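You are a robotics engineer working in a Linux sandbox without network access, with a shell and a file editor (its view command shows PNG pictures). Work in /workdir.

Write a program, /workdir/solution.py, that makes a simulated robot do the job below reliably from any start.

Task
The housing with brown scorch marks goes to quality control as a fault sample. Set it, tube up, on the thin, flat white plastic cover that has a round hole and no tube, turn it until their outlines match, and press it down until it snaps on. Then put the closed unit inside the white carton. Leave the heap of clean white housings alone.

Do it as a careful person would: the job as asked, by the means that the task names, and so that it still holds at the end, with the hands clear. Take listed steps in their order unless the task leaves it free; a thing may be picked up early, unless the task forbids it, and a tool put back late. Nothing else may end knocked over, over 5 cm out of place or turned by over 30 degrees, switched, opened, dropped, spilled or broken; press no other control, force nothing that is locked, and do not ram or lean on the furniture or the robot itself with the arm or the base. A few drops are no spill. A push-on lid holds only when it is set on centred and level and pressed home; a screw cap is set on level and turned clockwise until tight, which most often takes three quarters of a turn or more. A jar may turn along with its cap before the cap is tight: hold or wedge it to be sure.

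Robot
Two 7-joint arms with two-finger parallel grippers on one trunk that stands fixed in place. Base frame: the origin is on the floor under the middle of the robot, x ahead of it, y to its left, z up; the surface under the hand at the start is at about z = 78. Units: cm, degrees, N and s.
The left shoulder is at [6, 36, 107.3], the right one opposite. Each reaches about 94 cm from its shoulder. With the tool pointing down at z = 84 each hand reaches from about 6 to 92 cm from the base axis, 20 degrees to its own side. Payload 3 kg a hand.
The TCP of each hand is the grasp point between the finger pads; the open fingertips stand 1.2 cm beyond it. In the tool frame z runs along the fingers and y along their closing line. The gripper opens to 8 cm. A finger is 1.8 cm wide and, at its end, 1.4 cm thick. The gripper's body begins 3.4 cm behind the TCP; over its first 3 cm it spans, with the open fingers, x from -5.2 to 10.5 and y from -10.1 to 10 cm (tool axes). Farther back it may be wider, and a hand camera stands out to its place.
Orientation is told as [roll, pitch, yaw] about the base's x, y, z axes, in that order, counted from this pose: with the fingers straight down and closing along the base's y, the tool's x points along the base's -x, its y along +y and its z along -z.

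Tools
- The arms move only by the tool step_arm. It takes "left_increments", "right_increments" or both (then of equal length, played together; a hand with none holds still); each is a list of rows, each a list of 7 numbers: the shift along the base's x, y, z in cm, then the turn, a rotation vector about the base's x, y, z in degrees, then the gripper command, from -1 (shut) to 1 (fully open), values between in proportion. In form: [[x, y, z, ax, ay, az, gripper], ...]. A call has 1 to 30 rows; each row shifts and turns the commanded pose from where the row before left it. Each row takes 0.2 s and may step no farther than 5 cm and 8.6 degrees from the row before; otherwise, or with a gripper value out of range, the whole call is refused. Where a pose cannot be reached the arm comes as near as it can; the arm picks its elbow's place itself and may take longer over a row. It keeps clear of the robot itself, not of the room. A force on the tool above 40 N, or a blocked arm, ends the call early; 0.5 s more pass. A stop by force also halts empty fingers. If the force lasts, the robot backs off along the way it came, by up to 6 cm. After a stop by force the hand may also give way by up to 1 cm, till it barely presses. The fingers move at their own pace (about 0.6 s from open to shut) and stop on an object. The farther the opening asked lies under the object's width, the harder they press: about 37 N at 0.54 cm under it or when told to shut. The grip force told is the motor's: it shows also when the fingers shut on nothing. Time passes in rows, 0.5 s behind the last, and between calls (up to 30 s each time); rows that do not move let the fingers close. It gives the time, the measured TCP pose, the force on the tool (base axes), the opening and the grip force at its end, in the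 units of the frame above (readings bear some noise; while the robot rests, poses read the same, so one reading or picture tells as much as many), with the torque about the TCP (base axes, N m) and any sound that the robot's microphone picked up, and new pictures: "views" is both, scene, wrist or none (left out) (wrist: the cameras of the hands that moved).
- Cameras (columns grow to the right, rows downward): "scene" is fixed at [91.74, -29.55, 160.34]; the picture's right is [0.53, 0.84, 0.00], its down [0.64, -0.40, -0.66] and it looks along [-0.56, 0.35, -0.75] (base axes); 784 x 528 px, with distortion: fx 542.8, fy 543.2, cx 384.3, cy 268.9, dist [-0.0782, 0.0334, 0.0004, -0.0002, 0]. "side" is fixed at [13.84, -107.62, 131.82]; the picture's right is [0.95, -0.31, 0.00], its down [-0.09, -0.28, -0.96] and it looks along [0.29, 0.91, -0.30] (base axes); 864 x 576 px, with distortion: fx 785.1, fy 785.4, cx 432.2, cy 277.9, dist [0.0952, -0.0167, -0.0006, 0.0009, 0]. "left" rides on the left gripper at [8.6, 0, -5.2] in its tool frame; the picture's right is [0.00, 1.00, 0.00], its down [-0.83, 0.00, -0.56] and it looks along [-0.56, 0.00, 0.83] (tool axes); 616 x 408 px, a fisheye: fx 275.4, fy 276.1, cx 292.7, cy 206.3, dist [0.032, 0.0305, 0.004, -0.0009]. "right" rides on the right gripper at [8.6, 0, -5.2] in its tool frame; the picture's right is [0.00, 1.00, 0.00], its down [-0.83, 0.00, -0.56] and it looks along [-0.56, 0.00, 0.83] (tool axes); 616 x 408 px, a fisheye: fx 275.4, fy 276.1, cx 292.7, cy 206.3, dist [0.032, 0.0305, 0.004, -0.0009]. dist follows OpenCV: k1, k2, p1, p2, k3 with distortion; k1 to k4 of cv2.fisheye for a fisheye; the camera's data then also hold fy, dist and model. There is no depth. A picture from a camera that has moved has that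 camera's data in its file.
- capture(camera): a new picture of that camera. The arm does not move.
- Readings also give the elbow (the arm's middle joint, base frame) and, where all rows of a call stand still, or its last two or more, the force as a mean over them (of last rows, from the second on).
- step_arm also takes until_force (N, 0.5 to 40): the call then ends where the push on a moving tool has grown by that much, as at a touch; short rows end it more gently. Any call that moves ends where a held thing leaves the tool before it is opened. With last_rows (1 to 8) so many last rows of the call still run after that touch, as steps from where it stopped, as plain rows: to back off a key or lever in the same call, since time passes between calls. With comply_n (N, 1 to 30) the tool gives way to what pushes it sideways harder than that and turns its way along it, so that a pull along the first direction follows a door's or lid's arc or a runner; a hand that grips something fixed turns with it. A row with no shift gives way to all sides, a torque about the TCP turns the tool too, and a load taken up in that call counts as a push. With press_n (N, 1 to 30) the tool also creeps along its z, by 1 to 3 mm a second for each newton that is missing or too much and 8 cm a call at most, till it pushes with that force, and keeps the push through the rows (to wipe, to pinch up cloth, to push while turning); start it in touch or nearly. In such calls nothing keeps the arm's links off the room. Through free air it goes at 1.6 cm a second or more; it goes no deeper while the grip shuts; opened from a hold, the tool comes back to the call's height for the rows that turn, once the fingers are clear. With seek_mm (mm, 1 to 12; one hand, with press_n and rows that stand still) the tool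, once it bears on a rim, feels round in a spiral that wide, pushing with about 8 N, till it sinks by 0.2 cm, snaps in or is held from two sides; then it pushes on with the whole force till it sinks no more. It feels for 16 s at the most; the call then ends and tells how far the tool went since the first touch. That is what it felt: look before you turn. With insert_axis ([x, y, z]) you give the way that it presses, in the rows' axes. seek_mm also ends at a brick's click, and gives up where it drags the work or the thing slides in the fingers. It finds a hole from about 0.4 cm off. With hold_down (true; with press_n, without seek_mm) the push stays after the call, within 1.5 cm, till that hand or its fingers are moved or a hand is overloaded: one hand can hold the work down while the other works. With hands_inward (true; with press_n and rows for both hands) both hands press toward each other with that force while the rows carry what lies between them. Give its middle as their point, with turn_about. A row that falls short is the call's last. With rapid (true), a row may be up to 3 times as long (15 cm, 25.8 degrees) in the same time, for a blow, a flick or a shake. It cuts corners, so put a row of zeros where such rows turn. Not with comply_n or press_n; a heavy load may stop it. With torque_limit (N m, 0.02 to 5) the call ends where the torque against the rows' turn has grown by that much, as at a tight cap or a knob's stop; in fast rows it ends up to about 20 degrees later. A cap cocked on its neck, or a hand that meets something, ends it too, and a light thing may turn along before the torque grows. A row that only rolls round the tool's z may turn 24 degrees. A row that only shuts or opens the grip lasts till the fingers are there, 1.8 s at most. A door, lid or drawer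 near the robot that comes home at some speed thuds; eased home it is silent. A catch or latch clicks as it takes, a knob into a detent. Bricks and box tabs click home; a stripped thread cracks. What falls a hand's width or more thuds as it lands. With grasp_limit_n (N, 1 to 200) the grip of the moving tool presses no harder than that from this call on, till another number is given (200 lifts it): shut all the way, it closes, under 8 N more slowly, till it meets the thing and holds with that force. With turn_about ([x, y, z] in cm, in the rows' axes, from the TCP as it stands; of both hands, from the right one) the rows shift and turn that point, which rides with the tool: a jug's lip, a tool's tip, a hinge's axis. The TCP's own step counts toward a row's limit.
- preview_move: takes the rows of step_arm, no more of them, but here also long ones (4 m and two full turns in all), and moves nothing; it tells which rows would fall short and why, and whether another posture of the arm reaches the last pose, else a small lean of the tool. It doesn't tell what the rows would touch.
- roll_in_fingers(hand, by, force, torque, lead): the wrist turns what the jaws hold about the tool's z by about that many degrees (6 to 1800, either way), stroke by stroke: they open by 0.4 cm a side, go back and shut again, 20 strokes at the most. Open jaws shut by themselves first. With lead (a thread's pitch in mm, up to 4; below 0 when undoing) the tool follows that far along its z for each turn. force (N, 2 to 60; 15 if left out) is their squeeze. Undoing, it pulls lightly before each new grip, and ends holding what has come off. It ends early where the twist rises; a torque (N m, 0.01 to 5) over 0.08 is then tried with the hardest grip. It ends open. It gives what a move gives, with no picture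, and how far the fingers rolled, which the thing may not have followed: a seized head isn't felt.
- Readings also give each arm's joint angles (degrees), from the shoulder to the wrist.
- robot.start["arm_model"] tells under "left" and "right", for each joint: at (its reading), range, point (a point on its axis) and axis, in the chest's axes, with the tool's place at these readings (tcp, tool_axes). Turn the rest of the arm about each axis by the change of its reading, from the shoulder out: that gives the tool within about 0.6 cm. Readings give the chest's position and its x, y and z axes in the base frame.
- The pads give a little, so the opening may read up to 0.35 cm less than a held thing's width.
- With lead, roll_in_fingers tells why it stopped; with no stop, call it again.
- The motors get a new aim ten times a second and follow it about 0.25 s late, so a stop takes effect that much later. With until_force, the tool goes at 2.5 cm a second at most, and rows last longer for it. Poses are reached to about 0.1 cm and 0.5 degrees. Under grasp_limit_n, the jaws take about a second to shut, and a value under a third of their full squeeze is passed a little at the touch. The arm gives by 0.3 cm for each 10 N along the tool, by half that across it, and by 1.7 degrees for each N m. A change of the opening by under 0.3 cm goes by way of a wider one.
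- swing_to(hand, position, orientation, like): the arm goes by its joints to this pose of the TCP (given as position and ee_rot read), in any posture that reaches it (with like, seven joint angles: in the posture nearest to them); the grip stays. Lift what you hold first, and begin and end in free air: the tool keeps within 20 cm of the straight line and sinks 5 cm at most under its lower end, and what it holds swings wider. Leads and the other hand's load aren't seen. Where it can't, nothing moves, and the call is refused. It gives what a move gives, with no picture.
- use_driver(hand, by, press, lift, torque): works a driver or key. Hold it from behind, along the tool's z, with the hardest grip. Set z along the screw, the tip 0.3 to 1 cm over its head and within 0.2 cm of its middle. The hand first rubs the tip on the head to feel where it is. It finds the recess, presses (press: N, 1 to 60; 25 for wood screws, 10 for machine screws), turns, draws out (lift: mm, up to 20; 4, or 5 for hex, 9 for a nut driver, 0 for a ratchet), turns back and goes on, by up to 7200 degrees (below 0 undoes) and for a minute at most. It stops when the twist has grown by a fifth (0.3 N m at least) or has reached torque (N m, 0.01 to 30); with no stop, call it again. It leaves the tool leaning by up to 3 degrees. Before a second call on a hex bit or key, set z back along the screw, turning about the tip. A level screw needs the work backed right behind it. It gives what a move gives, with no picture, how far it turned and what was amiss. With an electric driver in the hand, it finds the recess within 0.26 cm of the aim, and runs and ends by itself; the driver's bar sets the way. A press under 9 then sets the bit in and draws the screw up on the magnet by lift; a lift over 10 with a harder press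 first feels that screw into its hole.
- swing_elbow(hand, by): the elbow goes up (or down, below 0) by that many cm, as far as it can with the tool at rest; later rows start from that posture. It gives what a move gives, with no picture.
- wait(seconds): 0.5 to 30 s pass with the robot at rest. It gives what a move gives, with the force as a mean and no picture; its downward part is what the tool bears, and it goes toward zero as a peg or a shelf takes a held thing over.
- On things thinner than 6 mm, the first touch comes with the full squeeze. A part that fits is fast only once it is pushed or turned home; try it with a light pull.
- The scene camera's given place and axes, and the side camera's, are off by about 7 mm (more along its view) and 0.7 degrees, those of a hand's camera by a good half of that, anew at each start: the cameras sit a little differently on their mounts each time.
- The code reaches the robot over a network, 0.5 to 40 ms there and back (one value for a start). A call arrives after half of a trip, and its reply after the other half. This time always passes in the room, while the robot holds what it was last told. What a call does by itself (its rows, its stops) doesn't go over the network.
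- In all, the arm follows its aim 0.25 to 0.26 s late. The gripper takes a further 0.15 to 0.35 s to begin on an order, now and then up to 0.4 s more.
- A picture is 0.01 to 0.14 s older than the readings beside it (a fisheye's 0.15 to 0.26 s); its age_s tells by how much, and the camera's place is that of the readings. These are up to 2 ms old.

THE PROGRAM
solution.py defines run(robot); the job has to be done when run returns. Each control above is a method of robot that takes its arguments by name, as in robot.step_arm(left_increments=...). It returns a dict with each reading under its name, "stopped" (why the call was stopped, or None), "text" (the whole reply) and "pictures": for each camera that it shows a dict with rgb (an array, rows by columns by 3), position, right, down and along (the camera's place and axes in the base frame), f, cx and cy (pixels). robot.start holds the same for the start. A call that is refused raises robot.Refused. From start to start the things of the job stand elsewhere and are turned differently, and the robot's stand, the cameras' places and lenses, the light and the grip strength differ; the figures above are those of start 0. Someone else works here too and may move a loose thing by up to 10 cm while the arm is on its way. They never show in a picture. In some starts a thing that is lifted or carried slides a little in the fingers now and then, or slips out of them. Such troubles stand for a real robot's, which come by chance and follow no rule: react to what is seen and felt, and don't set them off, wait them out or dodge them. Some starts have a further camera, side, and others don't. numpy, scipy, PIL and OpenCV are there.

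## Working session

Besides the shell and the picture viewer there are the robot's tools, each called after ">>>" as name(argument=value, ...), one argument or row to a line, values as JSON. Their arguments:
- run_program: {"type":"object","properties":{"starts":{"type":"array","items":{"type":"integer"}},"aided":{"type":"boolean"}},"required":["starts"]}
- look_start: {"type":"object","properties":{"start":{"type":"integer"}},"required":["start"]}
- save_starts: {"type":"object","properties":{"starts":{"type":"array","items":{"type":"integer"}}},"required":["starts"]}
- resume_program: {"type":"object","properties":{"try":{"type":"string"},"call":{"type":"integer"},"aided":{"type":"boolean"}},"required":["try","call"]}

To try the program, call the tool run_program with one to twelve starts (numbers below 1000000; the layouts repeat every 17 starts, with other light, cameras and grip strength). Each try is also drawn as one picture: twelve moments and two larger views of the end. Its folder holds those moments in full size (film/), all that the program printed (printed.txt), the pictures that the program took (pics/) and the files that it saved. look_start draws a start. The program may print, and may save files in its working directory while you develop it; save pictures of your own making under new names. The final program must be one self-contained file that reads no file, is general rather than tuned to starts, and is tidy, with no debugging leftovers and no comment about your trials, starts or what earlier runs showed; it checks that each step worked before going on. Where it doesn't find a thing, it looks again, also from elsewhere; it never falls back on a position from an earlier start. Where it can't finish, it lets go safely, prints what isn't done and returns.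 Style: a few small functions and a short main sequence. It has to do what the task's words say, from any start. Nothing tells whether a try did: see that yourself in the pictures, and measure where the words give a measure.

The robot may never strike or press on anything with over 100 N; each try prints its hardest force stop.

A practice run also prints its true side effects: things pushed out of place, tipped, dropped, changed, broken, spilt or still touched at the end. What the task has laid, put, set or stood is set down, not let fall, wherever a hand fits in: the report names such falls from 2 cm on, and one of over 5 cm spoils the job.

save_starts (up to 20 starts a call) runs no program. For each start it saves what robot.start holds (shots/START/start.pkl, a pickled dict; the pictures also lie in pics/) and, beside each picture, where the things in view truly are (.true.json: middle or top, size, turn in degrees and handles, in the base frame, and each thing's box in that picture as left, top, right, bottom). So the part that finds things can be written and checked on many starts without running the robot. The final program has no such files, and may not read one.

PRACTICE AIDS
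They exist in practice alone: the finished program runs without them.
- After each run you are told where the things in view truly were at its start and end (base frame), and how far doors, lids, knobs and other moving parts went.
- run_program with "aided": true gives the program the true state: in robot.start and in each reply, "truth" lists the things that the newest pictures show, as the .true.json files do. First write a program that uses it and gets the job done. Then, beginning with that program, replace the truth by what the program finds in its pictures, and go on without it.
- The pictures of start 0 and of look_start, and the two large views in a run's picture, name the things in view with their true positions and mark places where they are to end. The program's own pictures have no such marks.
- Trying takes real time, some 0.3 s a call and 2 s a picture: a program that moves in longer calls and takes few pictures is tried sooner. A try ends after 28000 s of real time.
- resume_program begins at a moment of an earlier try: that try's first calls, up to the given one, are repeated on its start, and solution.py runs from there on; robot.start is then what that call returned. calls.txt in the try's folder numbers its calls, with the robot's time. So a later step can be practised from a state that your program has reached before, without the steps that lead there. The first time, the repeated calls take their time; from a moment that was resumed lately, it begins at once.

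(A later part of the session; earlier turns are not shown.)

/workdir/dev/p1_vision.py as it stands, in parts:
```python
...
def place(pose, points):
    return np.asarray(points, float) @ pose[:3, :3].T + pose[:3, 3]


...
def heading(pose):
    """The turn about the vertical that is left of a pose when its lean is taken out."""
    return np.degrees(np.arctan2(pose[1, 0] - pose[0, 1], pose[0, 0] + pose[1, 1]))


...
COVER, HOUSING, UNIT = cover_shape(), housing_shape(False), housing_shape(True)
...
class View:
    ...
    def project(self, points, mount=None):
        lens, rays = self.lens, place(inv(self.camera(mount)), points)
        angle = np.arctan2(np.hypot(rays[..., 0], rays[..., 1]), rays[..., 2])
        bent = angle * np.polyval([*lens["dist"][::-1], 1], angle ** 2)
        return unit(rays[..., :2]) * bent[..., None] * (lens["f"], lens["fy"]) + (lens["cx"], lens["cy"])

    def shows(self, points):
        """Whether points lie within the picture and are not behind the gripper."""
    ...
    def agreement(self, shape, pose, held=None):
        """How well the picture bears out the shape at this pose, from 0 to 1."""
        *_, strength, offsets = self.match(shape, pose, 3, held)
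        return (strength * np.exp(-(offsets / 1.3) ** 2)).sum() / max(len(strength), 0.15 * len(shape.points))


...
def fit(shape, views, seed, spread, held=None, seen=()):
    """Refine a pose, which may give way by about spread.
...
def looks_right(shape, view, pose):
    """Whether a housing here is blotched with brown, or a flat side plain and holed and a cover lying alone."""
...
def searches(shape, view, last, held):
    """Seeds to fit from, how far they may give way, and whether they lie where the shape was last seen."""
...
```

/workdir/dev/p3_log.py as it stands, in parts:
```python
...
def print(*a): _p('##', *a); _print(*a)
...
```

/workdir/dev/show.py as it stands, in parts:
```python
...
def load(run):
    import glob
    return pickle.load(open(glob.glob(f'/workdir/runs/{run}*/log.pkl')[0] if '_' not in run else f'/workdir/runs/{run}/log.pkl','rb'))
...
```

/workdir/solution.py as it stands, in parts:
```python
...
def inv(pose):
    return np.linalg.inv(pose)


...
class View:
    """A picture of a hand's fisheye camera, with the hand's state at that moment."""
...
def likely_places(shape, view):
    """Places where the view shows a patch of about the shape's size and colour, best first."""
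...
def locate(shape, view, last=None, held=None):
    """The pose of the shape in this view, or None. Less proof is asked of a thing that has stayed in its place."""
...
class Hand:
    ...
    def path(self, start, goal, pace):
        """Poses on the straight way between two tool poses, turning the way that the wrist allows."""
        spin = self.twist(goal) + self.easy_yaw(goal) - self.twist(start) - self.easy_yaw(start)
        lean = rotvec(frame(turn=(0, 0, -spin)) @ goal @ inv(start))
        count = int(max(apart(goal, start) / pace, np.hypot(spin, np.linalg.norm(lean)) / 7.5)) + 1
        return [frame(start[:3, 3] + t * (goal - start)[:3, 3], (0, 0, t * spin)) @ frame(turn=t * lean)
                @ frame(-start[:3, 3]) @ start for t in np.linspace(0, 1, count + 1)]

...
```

View /tmp/sheet.png

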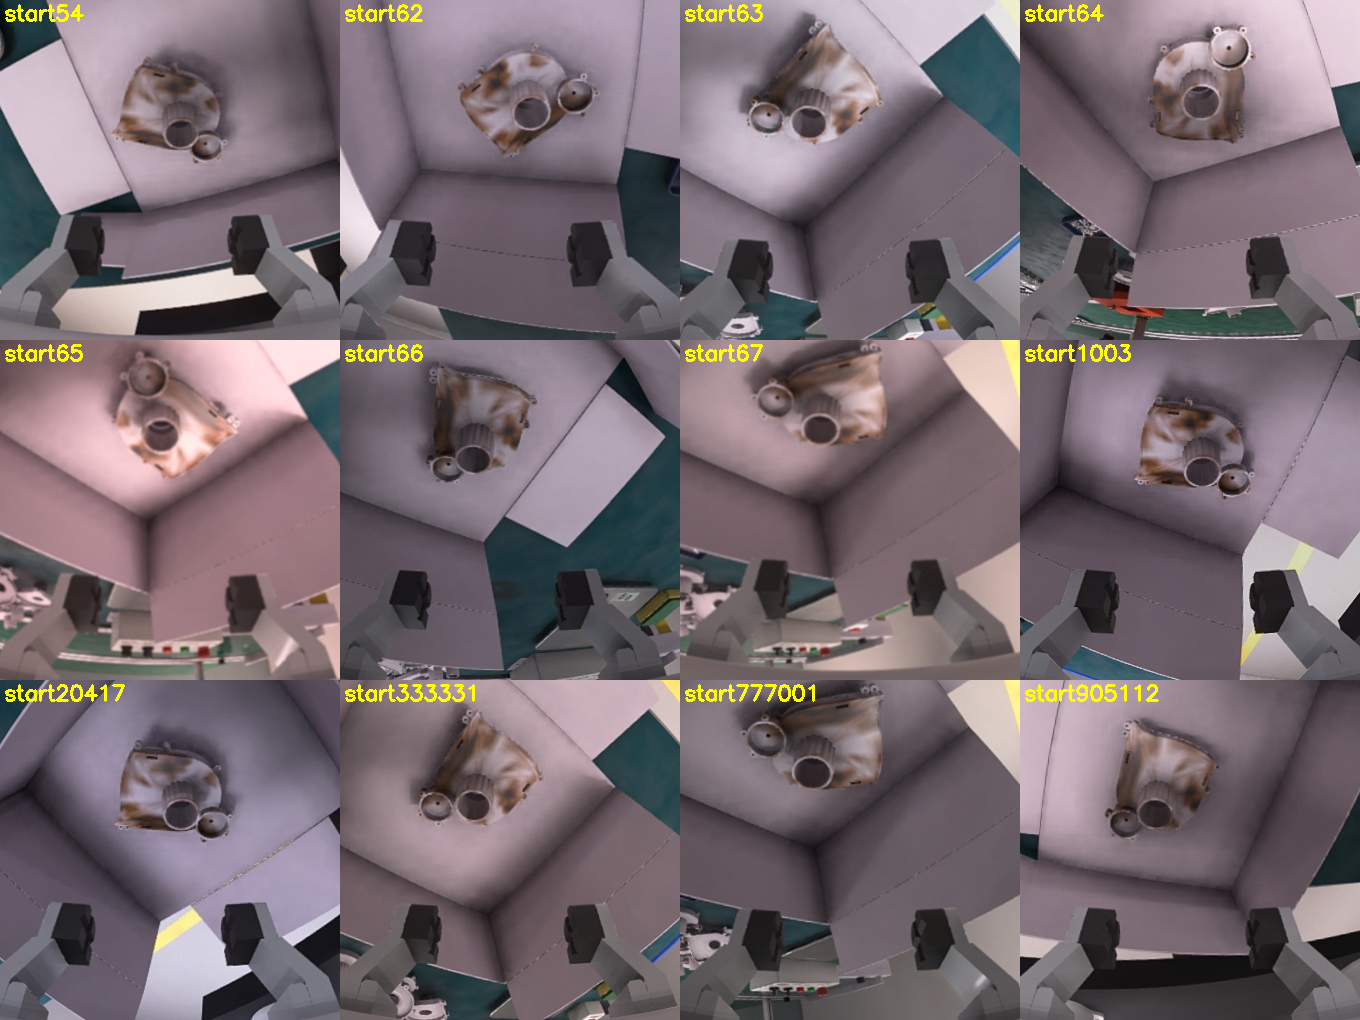

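View /workdir/runs/028_start62/film.png

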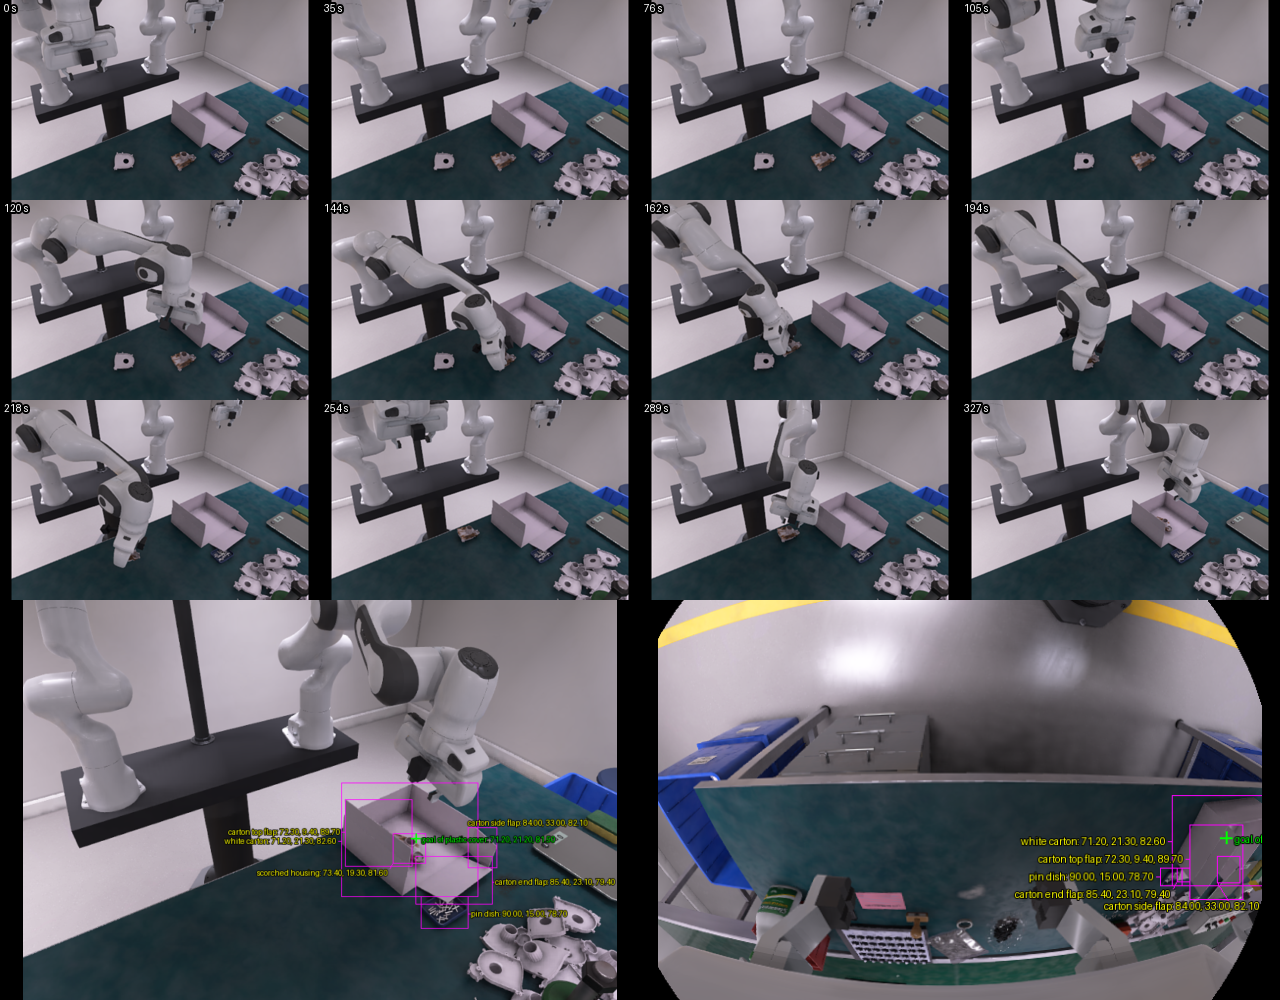

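View /workdir/runs/028_start777001/film.png

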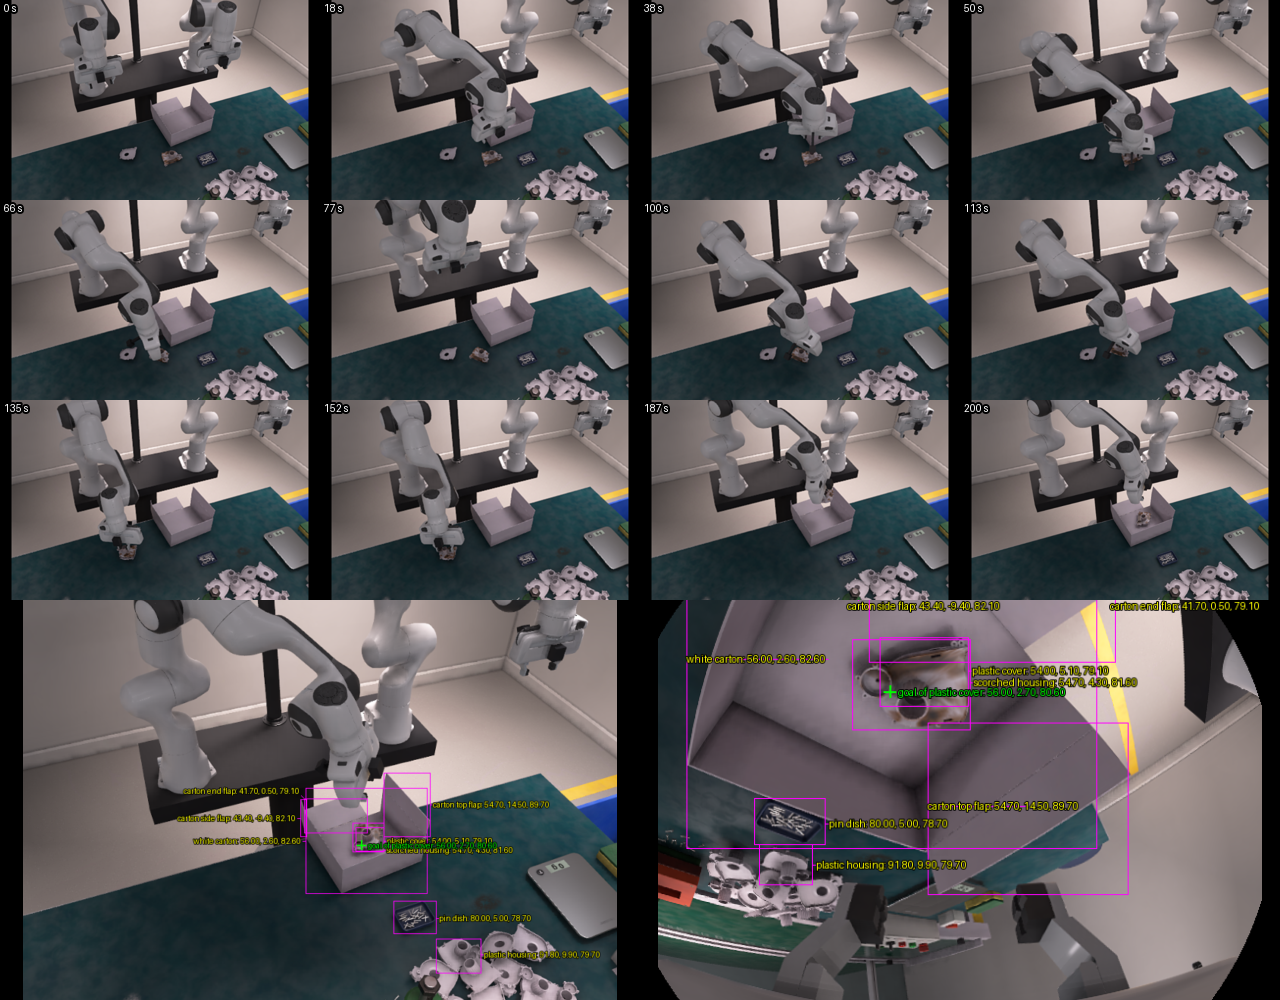

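```bash
cd /workdir && ls runs/028_start62/pics | grep png | head -14; cat runs/028_start62/pics/$(ls runs/028_start62/pics | grep json | sed -n 5p); ls dev; sed -n 1,60p dev/show.py
```

```text
000_left.png
000_right.png
000_scene.png
000_side.png
006_right.png
013_left.png
019_right.png
026_left.png
033_right.png
037_right.png
040_right.png
044_right.png
048_right.png
052_right.png
{"position": [54.17, -21.87, 131.99], "right": [0.0002, 1.0, 0.0002], "down": [0.9771, -0.0002, 0.2129], "along": [0.2129, 0.0001, -0.9771], "f": 275.4, "cx": 292.7, "cy": 206.3, "fy": 276.1, "dist": [0.032, 0.0305, 0.004, -0.0009], "model": "fisheye", "age_s": 0.242}ba.pkl
ba.py
base.py
build.sh
cam.py
e1.py
e2.py
e3.py
e4.py
e5.py
fitmodel.py
mock.py
off.py
p1_old.txt
p1_vision.py
p2_old.txt
p2_task.py
p3_log.py
rect.py
show.py
sum.sh
t1.py
t10.py
t11.py
t12.py
t13.py
t14.py
t15.py
t16.py
t17.py
t18.py
t19.py
t2.py
t20.py
t3.py
t4.py
t5.py
t6.py
t7.py
t8.py
t9.py
x1.py
x2.py
x3.py
x4.py
x5.py
"""show.py RUN v1 v2 ... : draw logged views with their fits;  prefix f = full picture"""
import sys; sys.path.insert(0,'/workdir/dev')
from off import *
SH={'cover':COVER,'housing':HOUSING,'unit':UNIT,'carton':CARTON,'upturned':UPTURNED}
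def load(run):
    import glob
    return pickle.load(open(glob.glob(f'/workdir/runs/{run}*/log.pkl')[0] if '_' not in run else f'/workdir/runs/{run}/log.pkl','rb'))
def view_of(e):
    h=FakeHand(); h.mount=e['mount']; h.calibrated=bool(np.any(e['mount'])); return mkview(e,h,e['gap'])
if __name__=='__main__':
    L=load(sys.argv[1]); t=[]
    for a in sys.argv[2:]:
        e=L[int(a.lstrip('f'))]; v=view_of(e)
        if a[0]=='f': im=np.zeros((420,616,3),np.uint8); im[:408]=e['pic']['rgb'][:,:,::-1]
        else:
            items=[(SH[n],p if p is not None else l) for n,p,l in e['fits'] if p is not None or l is not None]
            im=np.zeros((420,616,3),np.uint8); im[:,:420]=draw(v,items,held=e['held'])
        cv2.putText(im,a,(5,20),0,.7,(0,255,255),2); t.append(im)
    sheet(t,'/tmp/a.png',2)
```

```bash
cd /workdir && cat dev/off.py | head -50; cat > /tmp/r62.py <<'EOF'
import sys,json,glob,types,numpy as np,cv2
sys.path.insert(0,'/workdir')
import solution as S
sys.dont_write_bytecode=True
def view(f):
    j=json.load(open(f[:-4]+'.json')); j['rgb']=cv2.imread(f)[:,:,::-1].copy()
    R=np.array([j['right'],j['down'],j['along']]).T
    cam=np.eye(4);cam[:3,:3]=R;cam[:3,3]=j['position']
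    m=np.eye(4);m[:3,:3]=np.array([[0,1,0],[-.83,0,-.56],[-.56,0,.83]]).T;m[:3,3]=(8.6,0,-5.2)
    h=types.SimpleNamespace(pose=cam@np.linalg.inv(m),gap=8,mount=np.zeros(6),calibrated=False,held=None)
    return S.View(j,h)
if __name__=='__main__':
  for f in sorted(glob.glob('runs/028_start62/pics/0[0-5]*.png'))[4:14]:
    v=view(f); out=[f[-14:],np.round(v.nominal[:3,3])]
    for n in ('CARTON','HOUSING','COVER'):
        p=S.locate(getattr(S,n),v)
        out+=[n,None if p is None else np.round(p[:2,3],1)]
    print(*out, S.likely_places(S.HOUSING,v).tolist())
EOF
PYTHONDONTWRITEBYTECODE=1 python /tmp/r62.py
```

```text
import sys,pickle,time,types,importlib; sys.path.insert(0,'/workdir/dev')
import numpy as np, cv2
from p1_vision import *
class FakeHand:
    def __init__(s): s.mount=np.zeros(6); s.pose=None; s.gap=8; s.calibrated=False
def mkview(shot,hand,gap=8):
    p,R=shot['pose']; M=np.eye(4); M[:3,:3]=R; M[:3,3]=p; hand.pose=M; hand.gap=gap
    return View(shot['pic'],hand)
def draw(view,items,size=420,pad=15,held=None):
    ms=[view.match(sh,po,3,held if sh is COVER or sh is CARTON else None) for sh,po in items]
    px=np.vstack([m[1]-m[4][:,None]*m[2] for m in ms]); 
    if len(px)==0: return np.zeros((size,size,3),np.uint8)
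    lo,hi=px.min(0)-pad,px.max(0)+pad; k=size/(hi-lo).max(); c=(lo+hi)/2
    M=np.array([[k,0,size/2-k*c[0]],[0,k,size/2-k*c[1]]])
    im=cv2.warpAffine((255*(view.lens['rgb'][:,:,::-1]/255.)**.75).astype(np.uint8),M,(size,size),flags=cv2.INTER_CUBIC)
    for m in ms:
        for p,s,o in zip(m[1]-m[4][:,None]*m[2],m[3],m[4]):
            q=M@[*p,1]; good=s*np.exp(-(o/1.3)**2)>.4
            cv2.circle(im,(int(round(q[0])),int(round(q[1]))),1,(0,255,0) if good else (0,0,255),-1)
    return im
def sheet(tiles,fn,n=4):
    tiles=list(tiles)
    while len(tiles)%n: tiles.append(tiles[0]*0)
    cv2.imwrite(fn,np.vstack([np.hstack(tiles[i:i+n]) for i in range(0,len(tiles),n)]))
def desc(P): return f"{np.round(P[:3,3],2)} yaw {heading(P):.1f} lean {np.degrees(np.arccos(min(1,P[2,2]))):.1f}"
/006_right.png [ 54. -22. 132.] CARTON [71.  20.6] HOUSING None COVER [ 72.5 -20.6] [[81.5, -3.0]]
s/013_left.png [ 54.  22. 132.] CARTON [70.6 21.2] HOUSING None COVER None [[81.5, 0.0]]
/019_right.png [ 48. -42. 126.] CARTON [70.9 20.4] HOUSING None COVER None [[25.0, -24.5], [55.5, -68.0]]
s/026_left.png [ 48.  42. 126.] CARTON [70.6 21.2] HOUSING None COVER None [[24.5, 25.0]]
/033_right.png [ 56.  -6. 126.] CARTON [71.2 20.9] HOUSING [82.8 -0.2] COVER [ 72.7 -20.4] [[81.5, -1.5]]
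/037_right.png [ 69.  -5. 100.] CARTON None HOUSING [83.7  0.1] COVER [ 73.4 -20.3] [[82.5, -1.0]]
/040_right.png [ 74. -11. 100.] CARTON None HOUSING [83.4  0.5] COVER None [[83.0, -1.5]]
/044_right.png [ 82.  -9. 100.] CARTON None HOUSING [82.8  0.7] COVER None [[83.0, -1.0]]
/048_right.png [77. -7. 95.] CARTON None HOUSING [83.8  0.7] COVER None [[83.5, -1.0]]
/052_right.png [77. -8. 86.] CARTON None HOUSING [83.8  0.7] COVER None [[82.5, -1.0]]
```

```bash
cd /workdir && cat > /tmp/r62b.py <<'EOF'
import sys; sys.path.insert(0,'/tmp')
from r62 import *
t=[]
for f in sorted(glob.glob('runs/028_start62/pics/0[0-5]*.png'))[4:9]:
    v=view(f); print(f[-14:])
    for seeds,spread,known in S.searches(S.HOUSING,v,None,None):
        for seed in seeds[:4]:
            p=S.fit(S.HOUSING,[v],seed,spread)
            print('   ',np.round(p[:3,3],1),round(S.heading(p)),round(v.agreement(S.HOUSING,p),2),round(v.shows(S.place(p,S.HOUSING.points)).mean(),2),S.looks_right(S.HOUSING,v,p))
        break
    c=v.project(np.array([83,0,79.])).astype(int)
    im=cv2.copyMakeBorder(cv2.imread(f),60,60,60,60,0)[c[1]:c[1]+120,c[0]:c[0]+120]
    t.append(cv2.resize(im,None,fx=2.5,fy=2.5,interpolation=cv2.INTER_CUBIC))
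cv2.imwrite('/tmp/a.png',np.hstack(t))
EOF
PYTHONDONTWRITEBYTECODE=1 python /tmp/r62b.py
```

```text
/006_right.png
    [80.9 -1.7 77.9] -64 0.25 0.84 True
    [80.4 -1.4 78. ] 167 0.29 0.97 True
    [82.8 -1.4 77.9] -10 0.3 0.79 True
s/013_left.png
    [83.2 -0.6 77.9] -84 0.55 0.69 True
    [82.7 -0.4 78. ] 90 0.43 0.61 True
    [83.4  1.6 78. ] -162 0.31 0.78 True
/019_right.png
    [ 25.8 -26.8  78. ] -33 0.19 1.0 False
    [ 27.2 -27.8  78. ] 150 0.17 1.0 False
    [ 25.5 -26.7  78.1] 41 0.16 0.88 True
    [ 55.5 -65.4  77.9] 91 0.31 1.0 True
s/026_left.png
    [24.1 25.7 78. ] 33 0.26 0.8 False
    [24.2 28.1 78.2] -65 0.22 0.96 True
    [24.5 28.2 78. ] 65 0.24 0.88 False
/033_right.png
    [82.8 -0.2 77.6] -91 0.58 1.0 True
    [82.6 -0.3 77.9] 90 0.36 1.0 True
    [82.6 -0.2 77.9] 145 0.35 1.0 True
```

View /tmp/a.png

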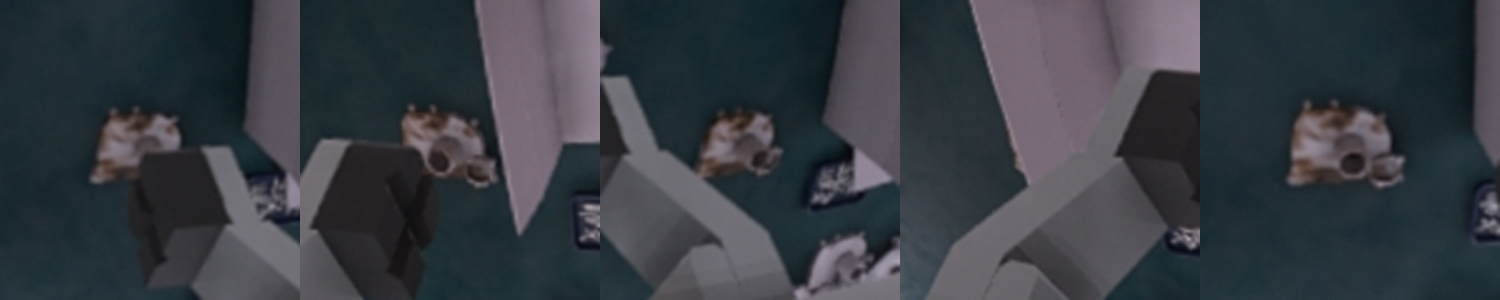

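```bash
cd /workdir && cat > /tmp/sl.py <<'EOF'
import sys; sys.path.insert(0,'/tmp')
from r62 import *
for d in ('027_start52','028_start64','028_start905112'):
    print(d)
    last=None
    for f in sorted(glob.glob(f'runs/{d}/pics/*.png'))[4:]:
        v=view(f)
        tcp=v.tool[:3,3]
        print('  ',f.split('/')[-1][:-4],np.round(tcp).astype(int),end=';')
    print()
EOF
PYTHONDONTWRITEBYTECODE=1 python /tmp/sl.py
python - <<'EOF'
import cv2,numpy as np
ims=[cv2.imread(f'/workdir/runs/{d}/film.png')[:600] for d in ('028_start64','028_start905112')]
cv2.imwrite('/tmp/a.png',np.vstack(ims))
EOF
```

```text
027_start52
   006_right [ 60 -22 124];   013_left [ 60  22 124];   019_right [68  0 94];   022_right [68  0 94];   026_right [68  0 94];   030_right [68  0 94];   034_right [68  0 85];   054_right [ 68 -25  88];   066_right [ 68 -25  87];   083_right [ 68 -25  88];   088_left [ 60  22 124];   090_right [ 68 -25  88];   106_right [ 60 -22 124];   111_left [ 56 -14  95];   115_left [ 55 -14  94];   118_left [ 55 -14  94];   122_left [ 56 -14  94];   125_left [ 56 -15  87];   144_right [ 60 -22 124];   149_left [56  5 94];   153_left [56  4 94];   156_left [57  4 87];   179_right [ 60 -22 124];   184_left [55 11 94];   187_left [56 10 94];   190_left [56 10 87];   211_left [53 50 99];   219_left [54 50 94];
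028_start64
   006_right [ 60 -22 124];   013_left [ 60  22 124];   019_right [48 -5 94];   023_right [48 -5 94];   027_right [48 -5 94];   031_right [48 -5 94];   035_right [48 -5 85];   053_right [ 60 -22 124];   057_right [ 57 -15  94];   061_right [ 57 -15  94];   065_right [ 57 -15  85];   081_right [ 66 -25  88];   088_right [ 66 -25  86];   101_right [ 66 -25  88];   106_left [ 60  22 124];   108_right [ 66 -25  88];   124_right [ 60 -22 124];   129_left [ 55 -13  94];   133_left [ 56 -14  94];   136_left [ 56 -13  94];   139_left [ 56 -13  94];   143_left [ 56 -12  87];   163_left [39 39 99];   172_left [39 40 94];
028_start905112
   006_right [ 60 -22 124];   010_right [68  0 94];   014_right [68  0 94];   018_right [68  0 94];   022_right [68  0 94];   026_right [68  0 85];   044_right [ 60 -22 124];   048_right [ 62 -19  94];   052_right [ 62 -19  94];   056_right [ 62 -19  85];   075_right [ 59 -35  88];   080_right [ 58 -34  86];   088_right [ 59 -34  88];   093_left [ 60  22 124];   103_right [53 22 99];   112_right [53 22 94];
```

View /tmp/a.png

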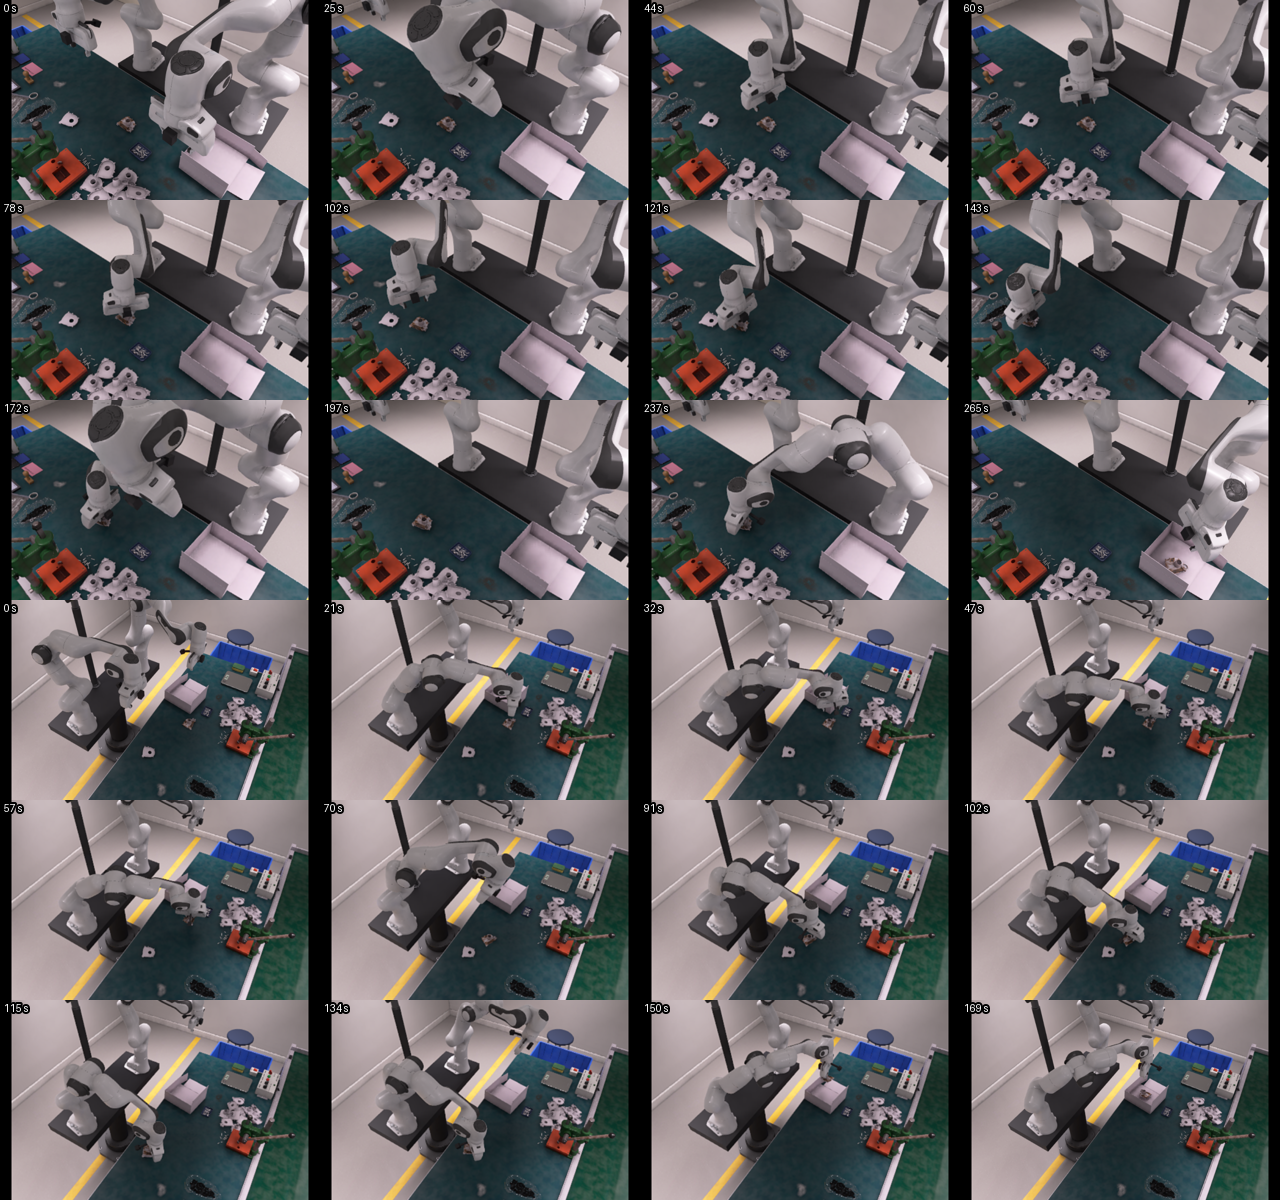

